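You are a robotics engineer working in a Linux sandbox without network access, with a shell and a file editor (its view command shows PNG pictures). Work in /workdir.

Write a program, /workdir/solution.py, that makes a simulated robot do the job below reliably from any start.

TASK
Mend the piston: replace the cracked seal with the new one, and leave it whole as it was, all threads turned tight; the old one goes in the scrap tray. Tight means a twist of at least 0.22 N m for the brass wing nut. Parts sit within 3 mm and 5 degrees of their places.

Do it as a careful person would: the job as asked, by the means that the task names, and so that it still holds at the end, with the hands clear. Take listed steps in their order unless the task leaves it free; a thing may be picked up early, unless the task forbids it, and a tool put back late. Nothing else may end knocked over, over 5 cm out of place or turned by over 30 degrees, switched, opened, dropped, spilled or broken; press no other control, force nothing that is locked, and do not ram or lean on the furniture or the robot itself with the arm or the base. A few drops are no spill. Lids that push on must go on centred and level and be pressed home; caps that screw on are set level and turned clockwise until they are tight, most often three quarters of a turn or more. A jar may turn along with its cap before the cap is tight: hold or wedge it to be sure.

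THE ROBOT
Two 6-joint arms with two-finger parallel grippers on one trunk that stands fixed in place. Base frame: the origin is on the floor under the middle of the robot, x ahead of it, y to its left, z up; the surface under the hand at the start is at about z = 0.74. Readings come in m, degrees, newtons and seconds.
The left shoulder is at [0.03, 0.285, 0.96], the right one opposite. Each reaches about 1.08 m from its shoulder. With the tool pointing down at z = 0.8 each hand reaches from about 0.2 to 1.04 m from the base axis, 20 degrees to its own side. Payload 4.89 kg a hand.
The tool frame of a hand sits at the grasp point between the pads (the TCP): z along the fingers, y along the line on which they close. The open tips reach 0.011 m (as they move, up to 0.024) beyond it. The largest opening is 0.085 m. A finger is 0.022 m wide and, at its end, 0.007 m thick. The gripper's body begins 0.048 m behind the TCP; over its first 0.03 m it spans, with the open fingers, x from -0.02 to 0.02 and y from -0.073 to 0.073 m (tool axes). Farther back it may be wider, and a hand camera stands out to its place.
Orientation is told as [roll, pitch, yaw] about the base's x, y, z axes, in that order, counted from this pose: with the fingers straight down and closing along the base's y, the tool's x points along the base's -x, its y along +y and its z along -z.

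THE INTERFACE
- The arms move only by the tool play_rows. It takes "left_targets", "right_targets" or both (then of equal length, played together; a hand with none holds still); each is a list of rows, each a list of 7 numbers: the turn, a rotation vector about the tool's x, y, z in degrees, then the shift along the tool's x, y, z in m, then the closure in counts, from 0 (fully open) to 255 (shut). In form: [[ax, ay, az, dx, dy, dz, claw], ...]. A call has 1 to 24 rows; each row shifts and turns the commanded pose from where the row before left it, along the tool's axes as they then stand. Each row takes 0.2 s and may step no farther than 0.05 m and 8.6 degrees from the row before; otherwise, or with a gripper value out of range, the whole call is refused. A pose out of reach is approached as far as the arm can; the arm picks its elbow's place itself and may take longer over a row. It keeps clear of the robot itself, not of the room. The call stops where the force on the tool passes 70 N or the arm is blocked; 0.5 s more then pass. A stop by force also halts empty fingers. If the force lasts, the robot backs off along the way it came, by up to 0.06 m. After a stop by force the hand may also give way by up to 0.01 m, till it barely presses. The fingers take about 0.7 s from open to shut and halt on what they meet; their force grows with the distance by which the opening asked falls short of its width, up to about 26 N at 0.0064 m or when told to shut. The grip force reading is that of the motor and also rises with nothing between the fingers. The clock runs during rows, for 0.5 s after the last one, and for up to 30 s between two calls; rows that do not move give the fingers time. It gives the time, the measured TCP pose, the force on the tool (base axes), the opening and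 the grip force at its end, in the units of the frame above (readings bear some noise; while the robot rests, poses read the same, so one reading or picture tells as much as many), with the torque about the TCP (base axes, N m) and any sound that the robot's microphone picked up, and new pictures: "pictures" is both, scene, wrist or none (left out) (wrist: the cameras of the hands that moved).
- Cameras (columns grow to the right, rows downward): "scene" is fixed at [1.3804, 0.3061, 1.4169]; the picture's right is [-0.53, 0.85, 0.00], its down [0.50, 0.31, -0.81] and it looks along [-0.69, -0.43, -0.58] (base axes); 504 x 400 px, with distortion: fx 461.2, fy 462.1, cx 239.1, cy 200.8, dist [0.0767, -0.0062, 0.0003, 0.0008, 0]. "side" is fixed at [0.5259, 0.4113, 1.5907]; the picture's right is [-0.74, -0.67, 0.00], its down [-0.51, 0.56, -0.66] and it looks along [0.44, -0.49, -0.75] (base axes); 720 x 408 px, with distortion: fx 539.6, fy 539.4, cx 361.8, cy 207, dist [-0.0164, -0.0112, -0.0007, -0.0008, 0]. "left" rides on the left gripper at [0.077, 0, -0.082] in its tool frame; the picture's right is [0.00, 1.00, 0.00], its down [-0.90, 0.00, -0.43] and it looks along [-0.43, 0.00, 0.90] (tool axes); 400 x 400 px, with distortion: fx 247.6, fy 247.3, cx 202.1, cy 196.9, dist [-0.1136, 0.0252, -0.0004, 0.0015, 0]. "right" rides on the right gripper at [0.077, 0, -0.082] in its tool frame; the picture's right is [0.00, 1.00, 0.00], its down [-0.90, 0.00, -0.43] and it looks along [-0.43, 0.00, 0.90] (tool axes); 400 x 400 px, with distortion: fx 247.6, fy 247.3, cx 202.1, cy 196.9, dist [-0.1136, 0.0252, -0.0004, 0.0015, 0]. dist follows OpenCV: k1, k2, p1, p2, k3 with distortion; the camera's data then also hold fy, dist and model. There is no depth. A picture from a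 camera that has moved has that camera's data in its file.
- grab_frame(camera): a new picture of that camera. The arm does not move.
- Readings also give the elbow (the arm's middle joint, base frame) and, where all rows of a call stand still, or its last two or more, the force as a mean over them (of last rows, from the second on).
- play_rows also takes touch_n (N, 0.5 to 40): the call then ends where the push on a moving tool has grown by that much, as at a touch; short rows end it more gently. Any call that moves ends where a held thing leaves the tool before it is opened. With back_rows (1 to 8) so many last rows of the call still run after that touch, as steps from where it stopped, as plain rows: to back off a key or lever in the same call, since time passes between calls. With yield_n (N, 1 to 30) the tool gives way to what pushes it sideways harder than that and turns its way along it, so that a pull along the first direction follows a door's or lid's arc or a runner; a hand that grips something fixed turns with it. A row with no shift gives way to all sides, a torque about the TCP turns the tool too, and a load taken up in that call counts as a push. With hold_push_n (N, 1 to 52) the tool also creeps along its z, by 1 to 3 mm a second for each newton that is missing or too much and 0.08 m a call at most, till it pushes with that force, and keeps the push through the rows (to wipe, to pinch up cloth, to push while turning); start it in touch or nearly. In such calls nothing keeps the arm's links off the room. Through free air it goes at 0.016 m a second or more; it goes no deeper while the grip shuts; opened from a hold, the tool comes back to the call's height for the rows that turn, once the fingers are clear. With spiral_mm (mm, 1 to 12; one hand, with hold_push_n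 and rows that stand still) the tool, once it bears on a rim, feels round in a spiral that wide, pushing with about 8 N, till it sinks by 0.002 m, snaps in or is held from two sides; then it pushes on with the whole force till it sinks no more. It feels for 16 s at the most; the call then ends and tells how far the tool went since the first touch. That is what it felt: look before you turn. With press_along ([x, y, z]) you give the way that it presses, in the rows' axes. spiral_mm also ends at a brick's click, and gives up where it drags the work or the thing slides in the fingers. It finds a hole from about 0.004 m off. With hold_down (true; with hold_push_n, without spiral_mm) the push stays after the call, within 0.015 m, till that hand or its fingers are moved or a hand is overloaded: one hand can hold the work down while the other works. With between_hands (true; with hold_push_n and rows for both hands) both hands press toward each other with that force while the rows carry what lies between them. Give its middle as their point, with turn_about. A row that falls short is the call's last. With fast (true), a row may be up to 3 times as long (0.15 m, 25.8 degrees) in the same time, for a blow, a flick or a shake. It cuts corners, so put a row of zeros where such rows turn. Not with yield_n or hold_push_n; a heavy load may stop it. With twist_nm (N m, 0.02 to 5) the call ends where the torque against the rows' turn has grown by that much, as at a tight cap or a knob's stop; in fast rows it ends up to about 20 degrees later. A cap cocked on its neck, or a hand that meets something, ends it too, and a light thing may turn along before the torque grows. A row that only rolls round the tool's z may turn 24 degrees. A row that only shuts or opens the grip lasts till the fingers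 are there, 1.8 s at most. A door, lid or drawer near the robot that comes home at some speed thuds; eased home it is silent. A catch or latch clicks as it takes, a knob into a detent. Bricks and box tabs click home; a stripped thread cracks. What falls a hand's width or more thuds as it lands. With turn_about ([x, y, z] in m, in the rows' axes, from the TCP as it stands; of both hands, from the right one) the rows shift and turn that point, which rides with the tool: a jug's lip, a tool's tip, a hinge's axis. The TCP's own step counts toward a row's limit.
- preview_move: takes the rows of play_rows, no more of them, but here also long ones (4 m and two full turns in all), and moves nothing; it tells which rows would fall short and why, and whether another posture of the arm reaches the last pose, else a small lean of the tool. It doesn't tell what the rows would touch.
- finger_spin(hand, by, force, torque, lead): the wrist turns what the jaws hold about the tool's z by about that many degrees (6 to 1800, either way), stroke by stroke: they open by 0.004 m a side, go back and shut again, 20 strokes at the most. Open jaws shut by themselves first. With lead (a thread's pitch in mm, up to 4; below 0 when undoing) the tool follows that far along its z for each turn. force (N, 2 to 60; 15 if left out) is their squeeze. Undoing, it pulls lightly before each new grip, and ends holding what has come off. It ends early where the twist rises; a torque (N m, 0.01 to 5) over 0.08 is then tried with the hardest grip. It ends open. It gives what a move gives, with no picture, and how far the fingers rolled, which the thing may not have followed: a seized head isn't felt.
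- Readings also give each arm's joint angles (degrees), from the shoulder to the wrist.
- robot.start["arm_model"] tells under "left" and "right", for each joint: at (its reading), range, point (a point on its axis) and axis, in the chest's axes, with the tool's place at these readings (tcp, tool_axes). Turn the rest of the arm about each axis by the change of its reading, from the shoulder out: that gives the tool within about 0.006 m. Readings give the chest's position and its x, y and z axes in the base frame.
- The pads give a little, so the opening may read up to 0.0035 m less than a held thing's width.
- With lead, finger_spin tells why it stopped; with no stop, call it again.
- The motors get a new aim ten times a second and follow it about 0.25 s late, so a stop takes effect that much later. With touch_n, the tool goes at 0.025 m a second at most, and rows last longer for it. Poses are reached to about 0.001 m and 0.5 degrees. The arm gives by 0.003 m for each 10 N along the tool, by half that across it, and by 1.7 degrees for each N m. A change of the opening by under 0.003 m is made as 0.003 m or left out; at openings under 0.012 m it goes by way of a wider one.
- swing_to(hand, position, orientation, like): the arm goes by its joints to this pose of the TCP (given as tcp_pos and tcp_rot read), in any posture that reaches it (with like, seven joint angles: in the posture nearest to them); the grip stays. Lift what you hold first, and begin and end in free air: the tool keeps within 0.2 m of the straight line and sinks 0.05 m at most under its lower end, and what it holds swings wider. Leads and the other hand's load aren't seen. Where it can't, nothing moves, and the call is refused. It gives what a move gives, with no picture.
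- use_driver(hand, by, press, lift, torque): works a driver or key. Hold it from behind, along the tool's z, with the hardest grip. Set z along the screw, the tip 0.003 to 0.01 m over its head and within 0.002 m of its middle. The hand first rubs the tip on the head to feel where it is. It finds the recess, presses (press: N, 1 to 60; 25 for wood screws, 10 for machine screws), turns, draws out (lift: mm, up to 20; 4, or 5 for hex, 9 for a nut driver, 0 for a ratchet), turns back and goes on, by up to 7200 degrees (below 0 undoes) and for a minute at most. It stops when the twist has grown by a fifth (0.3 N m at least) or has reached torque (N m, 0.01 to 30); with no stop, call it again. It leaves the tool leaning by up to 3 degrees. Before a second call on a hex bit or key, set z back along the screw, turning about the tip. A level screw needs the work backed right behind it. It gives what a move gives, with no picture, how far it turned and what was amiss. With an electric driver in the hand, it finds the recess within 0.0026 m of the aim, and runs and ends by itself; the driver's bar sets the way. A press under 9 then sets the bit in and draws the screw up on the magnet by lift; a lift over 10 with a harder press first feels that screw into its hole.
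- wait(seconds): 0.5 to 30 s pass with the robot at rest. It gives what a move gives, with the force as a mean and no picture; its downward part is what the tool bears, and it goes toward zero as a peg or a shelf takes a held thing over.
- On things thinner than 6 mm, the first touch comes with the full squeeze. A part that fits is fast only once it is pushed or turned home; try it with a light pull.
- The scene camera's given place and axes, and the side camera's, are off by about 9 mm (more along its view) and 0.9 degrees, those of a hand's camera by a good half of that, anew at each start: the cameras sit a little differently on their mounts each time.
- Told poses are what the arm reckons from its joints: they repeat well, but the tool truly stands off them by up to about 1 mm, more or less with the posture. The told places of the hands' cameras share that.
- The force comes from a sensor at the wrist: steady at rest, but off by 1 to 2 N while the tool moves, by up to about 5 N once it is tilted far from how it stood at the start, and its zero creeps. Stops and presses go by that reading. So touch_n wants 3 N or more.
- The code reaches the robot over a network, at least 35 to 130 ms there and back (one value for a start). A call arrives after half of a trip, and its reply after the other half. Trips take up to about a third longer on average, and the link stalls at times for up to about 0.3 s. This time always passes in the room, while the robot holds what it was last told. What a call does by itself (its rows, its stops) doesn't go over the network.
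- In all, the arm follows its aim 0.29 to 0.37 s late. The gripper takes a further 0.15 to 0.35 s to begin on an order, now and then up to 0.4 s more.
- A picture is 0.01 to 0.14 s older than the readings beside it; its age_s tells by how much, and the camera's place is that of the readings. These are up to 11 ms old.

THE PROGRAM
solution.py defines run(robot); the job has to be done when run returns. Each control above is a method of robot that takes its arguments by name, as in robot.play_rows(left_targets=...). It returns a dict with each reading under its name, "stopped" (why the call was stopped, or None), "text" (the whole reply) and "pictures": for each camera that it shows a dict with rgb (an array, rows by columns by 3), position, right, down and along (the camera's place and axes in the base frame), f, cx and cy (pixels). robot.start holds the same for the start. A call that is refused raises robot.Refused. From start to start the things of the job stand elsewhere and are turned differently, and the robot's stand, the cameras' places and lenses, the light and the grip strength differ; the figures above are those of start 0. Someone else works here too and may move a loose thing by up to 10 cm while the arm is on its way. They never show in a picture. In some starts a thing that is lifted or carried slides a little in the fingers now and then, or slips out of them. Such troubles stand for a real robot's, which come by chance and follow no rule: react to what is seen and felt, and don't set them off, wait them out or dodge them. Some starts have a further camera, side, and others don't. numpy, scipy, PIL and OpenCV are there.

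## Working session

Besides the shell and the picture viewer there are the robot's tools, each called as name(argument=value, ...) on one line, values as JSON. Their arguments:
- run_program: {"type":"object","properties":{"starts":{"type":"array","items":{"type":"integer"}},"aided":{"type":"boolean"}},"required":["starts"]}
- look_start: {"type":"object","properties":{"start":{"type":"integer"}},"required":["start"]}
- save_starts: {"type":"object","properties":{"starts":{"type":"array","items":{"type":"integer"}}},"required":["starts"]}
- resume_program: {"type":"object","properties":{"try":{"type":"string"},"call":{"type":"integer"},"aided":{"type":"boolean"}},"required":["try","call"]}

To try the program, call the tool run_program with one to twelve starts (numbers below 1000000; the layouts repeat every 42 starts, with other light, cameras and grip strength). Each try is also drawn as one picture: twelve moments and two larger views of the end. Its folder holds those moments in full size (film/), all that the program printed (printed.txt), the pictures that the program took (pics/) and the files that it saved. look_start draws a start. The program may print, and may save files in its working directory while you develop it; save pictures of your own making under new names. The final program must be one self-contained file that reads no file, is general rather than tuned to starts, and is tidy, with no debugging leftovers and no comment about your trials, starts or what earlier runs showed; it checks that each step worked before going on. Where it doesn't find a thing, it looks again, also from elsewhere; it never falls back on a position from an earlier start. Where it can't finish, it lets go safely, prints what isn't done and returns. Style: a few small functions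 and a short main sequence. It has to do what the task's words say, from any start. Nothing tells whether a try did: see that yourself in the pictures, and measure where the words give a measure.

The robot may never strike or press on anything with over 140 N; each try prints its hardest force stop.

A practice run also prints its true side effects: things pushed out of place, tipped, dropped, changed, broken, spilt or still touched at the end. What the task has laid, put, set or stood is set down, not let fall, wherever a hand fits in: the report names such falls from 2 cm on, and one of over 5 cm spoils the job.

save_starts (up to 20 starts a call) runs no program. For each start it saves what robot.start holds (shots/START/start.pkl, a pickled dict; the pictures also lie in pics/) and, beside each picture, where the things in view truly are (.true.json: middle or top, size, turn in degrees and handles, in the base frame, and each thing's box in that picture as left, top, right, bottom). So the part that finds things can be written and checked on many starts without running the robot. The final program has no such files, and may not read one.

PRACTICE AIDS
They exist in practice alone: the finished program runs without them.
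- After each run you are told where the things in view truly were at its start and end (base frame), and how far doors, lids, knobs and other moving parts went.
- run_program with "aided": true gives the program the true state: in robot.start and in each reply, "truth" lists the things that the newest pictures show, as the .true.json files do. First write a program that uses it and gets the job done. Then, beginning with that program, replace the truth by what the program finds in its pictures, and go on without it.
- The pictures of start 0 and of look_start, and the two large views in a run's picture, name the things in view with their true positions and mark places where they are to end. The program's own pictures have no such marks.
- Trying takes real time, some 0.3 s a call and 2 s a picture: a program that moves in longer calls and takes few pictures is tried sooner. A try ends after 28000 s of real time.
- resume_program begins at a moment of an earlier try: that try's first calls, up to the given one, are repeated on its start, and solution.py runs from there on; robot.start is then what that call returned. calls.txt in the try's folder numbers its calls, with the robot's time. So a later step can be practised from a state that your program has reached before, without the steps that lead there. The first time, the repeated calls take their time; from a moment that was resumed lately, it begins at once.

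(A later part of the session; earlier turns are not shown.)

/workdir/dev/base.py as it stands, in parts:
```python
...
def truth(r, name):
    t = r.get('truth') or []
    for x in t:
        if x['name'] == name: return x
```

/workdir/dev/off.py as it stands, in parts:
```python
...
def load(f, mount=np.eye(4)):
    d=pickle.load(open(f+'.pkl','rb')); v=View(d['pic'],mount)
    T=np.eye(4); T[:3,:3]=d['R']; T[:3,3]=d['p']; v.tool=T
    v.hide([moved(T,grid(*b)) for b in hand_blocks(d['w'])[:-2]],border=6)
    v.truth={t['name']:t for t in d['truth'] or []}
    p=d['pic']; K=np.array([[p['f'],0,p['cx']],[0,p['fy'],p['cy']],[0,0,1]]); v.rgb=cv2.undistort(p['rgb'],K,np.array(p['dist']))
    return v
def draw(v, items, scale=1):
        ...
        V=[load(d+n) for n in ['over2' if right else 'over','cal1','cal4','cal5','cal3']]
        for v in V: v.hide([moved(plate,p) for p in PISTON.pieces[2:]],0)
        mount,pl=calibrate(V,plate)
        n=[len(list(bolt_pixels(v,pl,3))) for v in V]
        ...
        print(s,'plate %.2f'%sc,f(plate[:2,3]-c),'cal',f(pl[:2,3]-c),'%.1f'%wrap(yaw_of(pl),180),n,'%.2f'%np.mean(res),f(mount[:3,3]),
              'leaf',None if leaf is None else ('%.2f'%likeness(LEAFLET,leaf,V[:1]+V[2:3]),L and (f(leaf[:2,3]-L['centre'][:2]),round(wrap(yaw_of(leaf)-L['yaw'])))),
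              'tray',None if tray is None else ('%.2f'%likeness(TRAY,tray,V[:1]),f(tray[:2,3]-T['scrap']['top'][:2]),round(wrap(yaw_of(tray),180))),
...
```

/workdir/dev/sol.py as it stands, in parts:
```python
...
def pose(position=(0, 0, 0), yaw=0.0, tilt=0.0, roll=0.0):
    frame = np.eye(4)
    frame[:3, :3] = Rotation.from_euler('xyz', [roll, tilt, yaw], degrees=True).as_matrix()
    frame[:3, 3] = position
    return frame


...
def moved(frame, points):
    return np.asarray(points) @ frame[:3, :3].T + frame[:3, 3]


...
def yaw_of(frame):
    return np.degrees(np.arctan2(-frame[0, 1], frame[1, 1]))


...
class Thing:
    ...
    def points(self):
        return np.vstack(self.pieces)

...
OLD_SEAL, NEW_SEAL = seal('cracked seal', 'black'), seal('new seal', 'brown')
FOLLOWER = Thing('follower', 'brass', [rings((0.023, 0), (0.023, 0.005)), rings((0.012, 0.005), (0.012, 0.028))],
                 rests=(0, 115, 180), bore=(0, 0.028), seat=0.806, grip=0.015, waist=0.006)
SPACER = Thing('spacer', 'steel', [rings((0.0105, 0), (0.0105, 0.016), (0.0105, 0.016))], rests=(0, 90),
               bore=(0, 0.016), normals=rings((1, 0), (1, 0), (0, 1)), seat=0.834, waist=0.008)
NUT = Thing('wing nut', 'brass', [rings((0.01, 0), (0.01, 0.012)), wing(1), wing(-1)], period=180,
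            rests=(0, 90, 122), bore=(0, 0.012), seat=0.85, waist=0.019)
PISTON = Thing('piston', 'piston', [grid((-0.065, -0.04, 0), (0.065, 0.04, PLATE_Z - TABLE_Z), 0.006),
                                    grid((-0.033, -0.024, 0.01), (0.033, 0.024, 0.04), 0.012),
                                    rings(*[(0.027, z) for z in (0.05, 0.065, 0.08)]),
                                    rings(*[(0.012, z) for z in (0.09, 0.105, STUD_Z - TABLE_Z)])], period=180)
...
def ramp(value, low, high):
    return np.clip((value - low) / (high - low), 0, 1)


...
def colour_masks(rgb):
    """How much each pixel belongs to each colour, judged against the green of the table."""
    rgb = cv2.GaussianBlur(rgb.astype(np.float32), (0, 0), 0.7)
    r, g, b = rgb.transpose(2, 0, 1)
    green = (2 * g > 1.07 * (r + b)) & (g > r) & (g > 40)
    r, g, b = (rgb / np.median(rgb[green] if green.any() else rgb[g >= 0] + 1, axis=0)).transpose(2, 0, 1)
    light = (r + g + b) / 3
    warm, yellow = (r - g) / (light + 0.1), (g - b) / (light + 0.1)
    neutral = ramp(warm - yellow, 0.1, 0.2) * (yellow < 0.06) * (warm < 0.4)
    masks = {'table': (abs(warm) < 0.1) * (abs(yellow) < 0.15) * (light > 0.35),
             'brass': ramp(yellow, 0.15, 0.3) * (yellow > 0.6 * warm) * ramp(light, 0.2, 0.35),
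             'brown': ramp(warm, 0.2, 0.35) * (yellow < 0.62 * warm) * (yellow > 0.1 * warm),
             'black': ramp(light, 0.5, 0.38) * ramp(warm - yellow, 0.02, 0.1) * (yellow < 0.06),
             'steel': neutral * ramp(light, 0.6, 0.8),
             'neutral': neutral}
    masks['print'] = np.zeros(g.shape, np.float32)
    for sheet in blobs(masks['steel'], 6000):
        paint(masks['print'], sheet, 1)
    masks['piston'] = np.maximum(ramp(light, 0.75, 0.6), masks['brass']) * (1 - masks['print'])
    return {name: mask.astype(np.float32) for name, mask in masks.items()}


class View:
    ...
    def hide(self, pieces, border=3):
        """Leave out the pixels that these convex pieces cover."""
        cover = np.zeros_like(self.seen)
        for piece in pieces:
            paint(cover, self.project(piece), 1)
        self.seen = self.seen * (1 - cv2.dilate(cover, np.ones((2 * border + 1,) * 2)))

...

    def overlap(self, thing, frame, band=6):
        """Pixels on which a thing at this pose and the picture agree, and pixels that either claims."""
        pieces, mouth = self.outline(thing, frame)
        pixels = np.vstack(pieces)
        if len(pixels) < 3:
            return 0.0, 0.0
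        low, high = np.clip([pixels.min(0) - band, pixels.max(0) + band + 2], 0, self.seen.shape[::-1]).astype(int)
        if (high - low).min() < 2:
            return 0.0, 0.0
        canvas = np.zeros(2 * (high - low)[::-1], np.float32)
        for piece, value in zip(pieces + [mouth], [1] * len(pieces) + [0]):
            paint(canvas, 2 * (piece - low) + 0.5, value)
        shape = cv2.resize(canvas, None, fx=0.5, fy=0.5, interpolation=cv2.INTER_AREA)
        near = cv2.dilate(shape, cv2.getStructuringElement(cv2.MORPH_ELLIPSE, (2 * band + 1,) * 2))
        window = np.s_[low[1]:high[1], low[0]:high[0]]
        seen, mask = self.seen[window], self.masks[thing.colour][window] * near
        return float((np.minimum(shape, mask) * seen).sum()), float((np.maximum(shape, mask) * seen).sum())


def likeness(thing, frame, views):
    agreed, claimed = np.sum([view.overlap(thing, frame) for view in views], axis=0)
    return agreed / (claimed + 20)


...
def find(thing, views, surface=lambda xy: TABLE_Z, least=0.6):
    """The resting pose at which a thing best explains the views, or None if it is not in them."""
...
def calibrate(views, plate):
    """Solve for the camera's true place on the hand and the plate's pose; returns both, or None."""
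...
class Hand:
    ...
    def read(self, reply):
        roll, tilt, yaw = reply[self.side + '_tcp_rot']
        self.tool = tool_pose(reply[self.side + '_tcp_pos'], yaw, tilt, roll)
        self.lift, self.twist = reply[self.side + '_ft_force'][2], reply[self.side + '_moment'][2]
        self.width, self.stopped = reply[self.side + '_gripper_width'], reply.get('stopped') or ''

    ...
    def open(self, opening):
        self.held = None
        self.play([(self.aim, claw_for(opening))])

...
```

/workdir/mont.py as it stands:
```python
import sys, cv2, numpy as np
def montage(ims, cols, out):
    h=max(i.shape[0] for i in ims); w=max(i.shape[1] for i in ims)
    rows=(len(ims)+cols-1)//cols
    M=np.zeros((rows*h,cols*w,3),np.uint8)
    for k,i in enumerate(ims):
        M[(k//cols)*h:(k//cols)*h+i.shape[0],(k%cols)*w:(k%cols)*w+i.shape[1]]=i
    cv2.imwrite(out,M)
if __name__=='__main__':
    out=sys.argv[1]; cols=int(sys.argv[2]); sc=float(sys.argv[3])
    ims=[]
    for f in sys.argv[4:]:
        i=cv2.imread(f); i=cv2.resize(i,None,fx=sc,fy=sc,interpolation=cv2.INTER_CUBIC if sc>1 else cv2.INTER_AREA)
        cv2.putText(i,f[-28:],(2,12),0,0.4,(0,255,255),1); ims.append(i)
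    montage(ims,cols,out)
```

View /workdir/v/off.png

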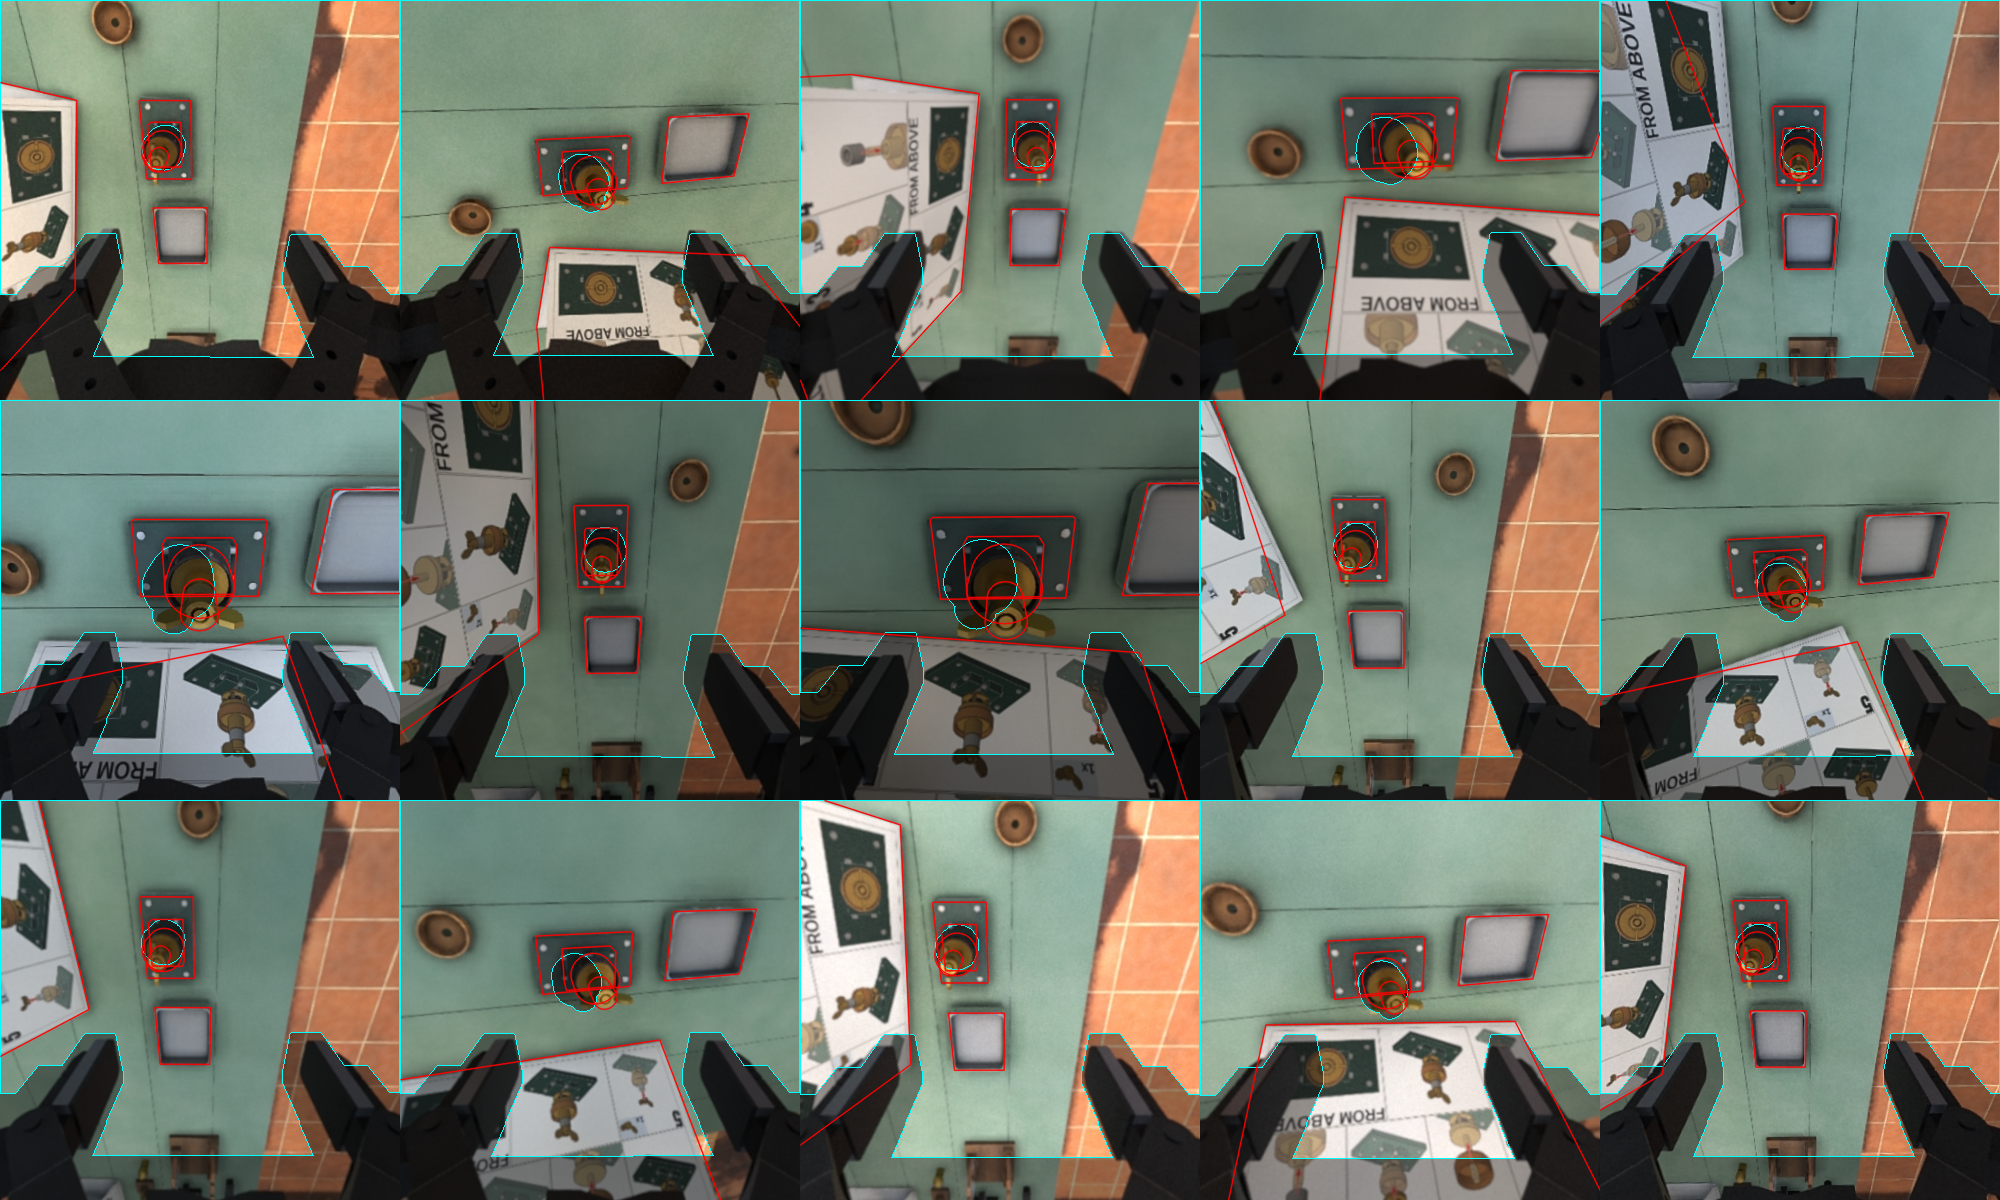

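```bash
cd /workdir && python3 - <<'E'
s=open('dev/sol.py').read()
s=s.replace("def overlap(self, thing, frame, band=6):","def overlap(self, thing, frame):")
s=s.replace("""        low, high = np.clip([pixels.min(0) - band, pixels.max(0) + band + 2], 0, self.seen.shape[::-1]).astype(int)
""","""        border = 3 + 0.1 * np.ptp(pixels, axis=0).max()
        low, high = np.clip([pixels.min(0) - border, pixels.max(0) + border + 2], 0, self.seen.shape[::-1]).astype(int)
""")
s=s.replace("""        near = cv2.dilate(shape, cv2.getStructuringElement(cv2.MORPH_ELLIPSE, (2 * band + 1,) * 2))
""","").replace("[window] * near","[window]")
s=s.replace("ramp(light, 0.75, 0.6), masks['brass'])","ramp(light, 0.7, 0.55), masks['brass'])")
open('dev/sol.py','w').write(s)
s=open('dev/off.py').read()
s=s.replace("        for v in V: v.hide([moved(plate,p) for p in PISTON.pieces[2:]],0)\n","").replace("L['yaw'])","L['yaw']+180)")
open('dev/off.py','w').write(s)
E
python3 dev/off.py | sed 's/np.float64//g; s/array//g' | cut -c1-200
cat > dev/off2.py <<'E'
from off import *
d='runs/010_start2/'
o=load(d+'over'); pl=find(PISTON,[o],least=0.4)
m2,pl2=calibrate([load(d+n) for n in ['over','cal1','cal4','cal5','cal3']],pl)
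d='runs/008_start4/'
m4,pl4=calibrate([load(d+n) for n in ['eal_find','cer_find','wer_find','nut_find','eal_mounted','wer_mounted','cer_mounted']],pose((0.78,-0.01,0.74)))
names={'new seal':NEW_SEAL,'brass follower':FOLLOWER,'steel spacer':SPACER,'brass wing nut':NUT,'cracked seal':OLD_SEAL}
ims=[]
for f,m,p in [('runs/006_start2/'+n,m2,pl2) for n in 'nut_put2 spacer_put2 follower_put2 follower_on seal_on seal_on2'.split()]+[(d+n,m4,pl4) for n in 'nut_find cer_find wer_find eal_find tray2 tray'.split()]:
    v=load(f,m); v.hide([moved(p,x) for x in PISTON.pieces[1:]]); items=[]
    for n,th in names.items():
        t0=time.time(); fr=find(th,[v],least=0.4); t=v.truth.get(n)
        if fr is not None:
            c=moved(fr,(0,0,th.points[:,2].max()/2)); sc=likeness(th,fr,[v])
            print(f[-14:],n,'%.2f'%sc,'tilt',round(np.degrees(np.arccos(np.clip(fr[2,2],-1,1)))),'yaw',round(yaw_of(fr)),t and (np.round((c-t['centre'])*1000,1),t['tilt'],t['yaw']),'%.1fs'%(time.time()-t0))
            if sc>0.6: items.append((th,fr))
    ims.append(draw(v,items,1.25))
montage(ims,4,'v/off.png')
E
cd dev && cd .. && PYTHONPATH=dev python3 dev/off2.py | sed 's/array//'
```

```text
1 plate 0.84 [-7.2  5.4] cal [-1.1 -0.8] -0.4 [4, 4, 4, 3, 4] 0.20 [ -2.4   4.7 -12. ] leaf ('0.98', (([-3.8, -1.3]), -1)) tray ('0.96', ([-2.6, -1.5]), 0) seal ('0.95', ([-1.1, -0.8]), (1.0)) t 0.6 0
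2 plate 0.82 [-13.    2.1] cal [-0.2  0.1] 0.3 [4, 4, 4, 4, 4] 0.24 [-5.2  4.5 -2.4] leaf ('0.96', (([-1.8,  0.5]), 1)) tray ('0.96', ([-1.7,  0.1]), 0) seal ('0.96', ([-0.7, -0.2]), (1.0)) t 0.6 0.6 
7 plate 0.81 [-12.8  -1.4] cal [-0.2 -0.5] -0.6 [4, 4, 4, 4, 4] 0.13 [ 0.2 -0.2 -2.4] leaf ('0.91', (([-1.2, -2.3]), 0)) tray ('0.96', ([-1.9, -2.5]), -1) seal ('0.97', ([-0.5, -0.4]), (1.0)) t 0.6 0.
9 plate 0.80 [-10.9   2.2] cal [-0.2 -1. ] -0.0 [4, 4, 4, 4, 4] 0.21 [-2.2 -2.4 12.2] leaf ('0.92', (([28. , -4.6]), 0)) tray ('0.96', ([-1.5, -1.1]), 0) seal ('0.97', ([-1.1, -0.4]), (1.0)) t 0.6 0.8
11 plate 0.83 [-7.3 -5.9] cal [-0.4  0.1] -0.5 [3, 4, 4, 3, 4] 0.13 [6.9 3.9 3.7] leaf ('0.99', (([-0.3,  1.1]), -1)) tray ('0.96', ([-1.1, -1.1]), 0) seal ('0.96', ([-1.4,  0.9]), (1.0)) t 0.6 0.7 0.
13 plate 0.80 [-11.6   5. ] cal [-0.8 -1.1] -0.3 [4, 4, 4, 3, 4] 0.22 [-4.2  1.4  3. ] leaf ('0.97', (([-1.5, -0.9]), -1)) tray ('0.96', ([-3.2, -1.5]), 0) seal ('0.95', ([-0.4, -1.2]), (1.0)) t 0.6 0
15 plate 0.79 [-10.2  -4.5] cal [-0.7 -0.1] 0.1 [3, 4, 4, 3, 4] 0.16 [4.7 2.5 3.7] leaf ('0.99', (([-2.3, -1.2]), 0)) tray ('0.94', ([-1.5, -0.1]), 0) seal ('0.96', ([-0.3,  0.7]), (1.0)) t 0.7 0.7 0.
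19 plate 0.81 [-5.4 -4.8] cal [ 0.2 -0.5] -0.1 [3, 4, 4, 3, 4] 0.17 [ 3.4 -0.1 -0.1] leaf ('0.99', (([-1.1, -1.1]), 0)) tray ('0.97', ([-0.4,  0.2]), -1) seal ('0.96', ([-1.3, -0.4]), (1.0)) t 0.7 0.6
22 plate 0.87 [-1.7  5.5] cal [-0.4 -0.1] 0.2 [4, 4, 4, 4, 4] 0.21 [ -2.7   1.2 -14.4] leaf ('0.98', (([ 0.3, -0.8]), 0)) tray ('0.96', ([-1.5,  0. ]), 0) seal ('0.96', ([-0.6, -0.6]), (1.0)) t 0.6 0.
26 plate 0.77 [-13.9  -3.4] cal [-0.1 -0.8] -0.0 [3, 4, 4, 3, 4] 0.17 [3.5 2.1 9.2] leaf ('0.99', (([-1.2, -0.8]), 0)) tray ('0.96', ([-2.3,  0.2]), 0) seal ('0.96', ([-0.8,  0. ]), (1.0)) t 0.6 0.6 0
28 plate 0.84 [-3.4 -2.2] cal [ 0.4 -2.1] 0.1 [4, 4, 4, 4, 4] 0.20 [ 2.2 -2.7  7.2] leaf ('0.99', (([ 0.7, -3.5]), 0)) tray ('0.96', ([-1. , -1.8]), 0) seal ('0.96', ([-0.4, -2.6]), (1.0)) t 0.6 0.5 0
38 plate 0.81 [-11.4  -0.5] cal [0.2 0.7] 0.3 [4, 4, 4, 4, 4] 0.29 [-0.8  2.6  2.3] leaf ('0.93', (([0.9, 1.2]), 1)) tray ('0.96', ([-1.8,  0.6]), 0) seal ('0.96', ([-0.3,  0.6]), (1.0)) t 0.6 0.5 0.1Traceback (most recent call last):
  File "/workdir/dev/off2.py", line 1, in <module>
    from off import *
  File "/workdir/dev/off.py", line 3, in <module>
    from sol import *
  File "/workdir/dev/sol.py", line 10, in <module>
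    import cv2
ModuleNotFoundError: No module named 'cv2'
```

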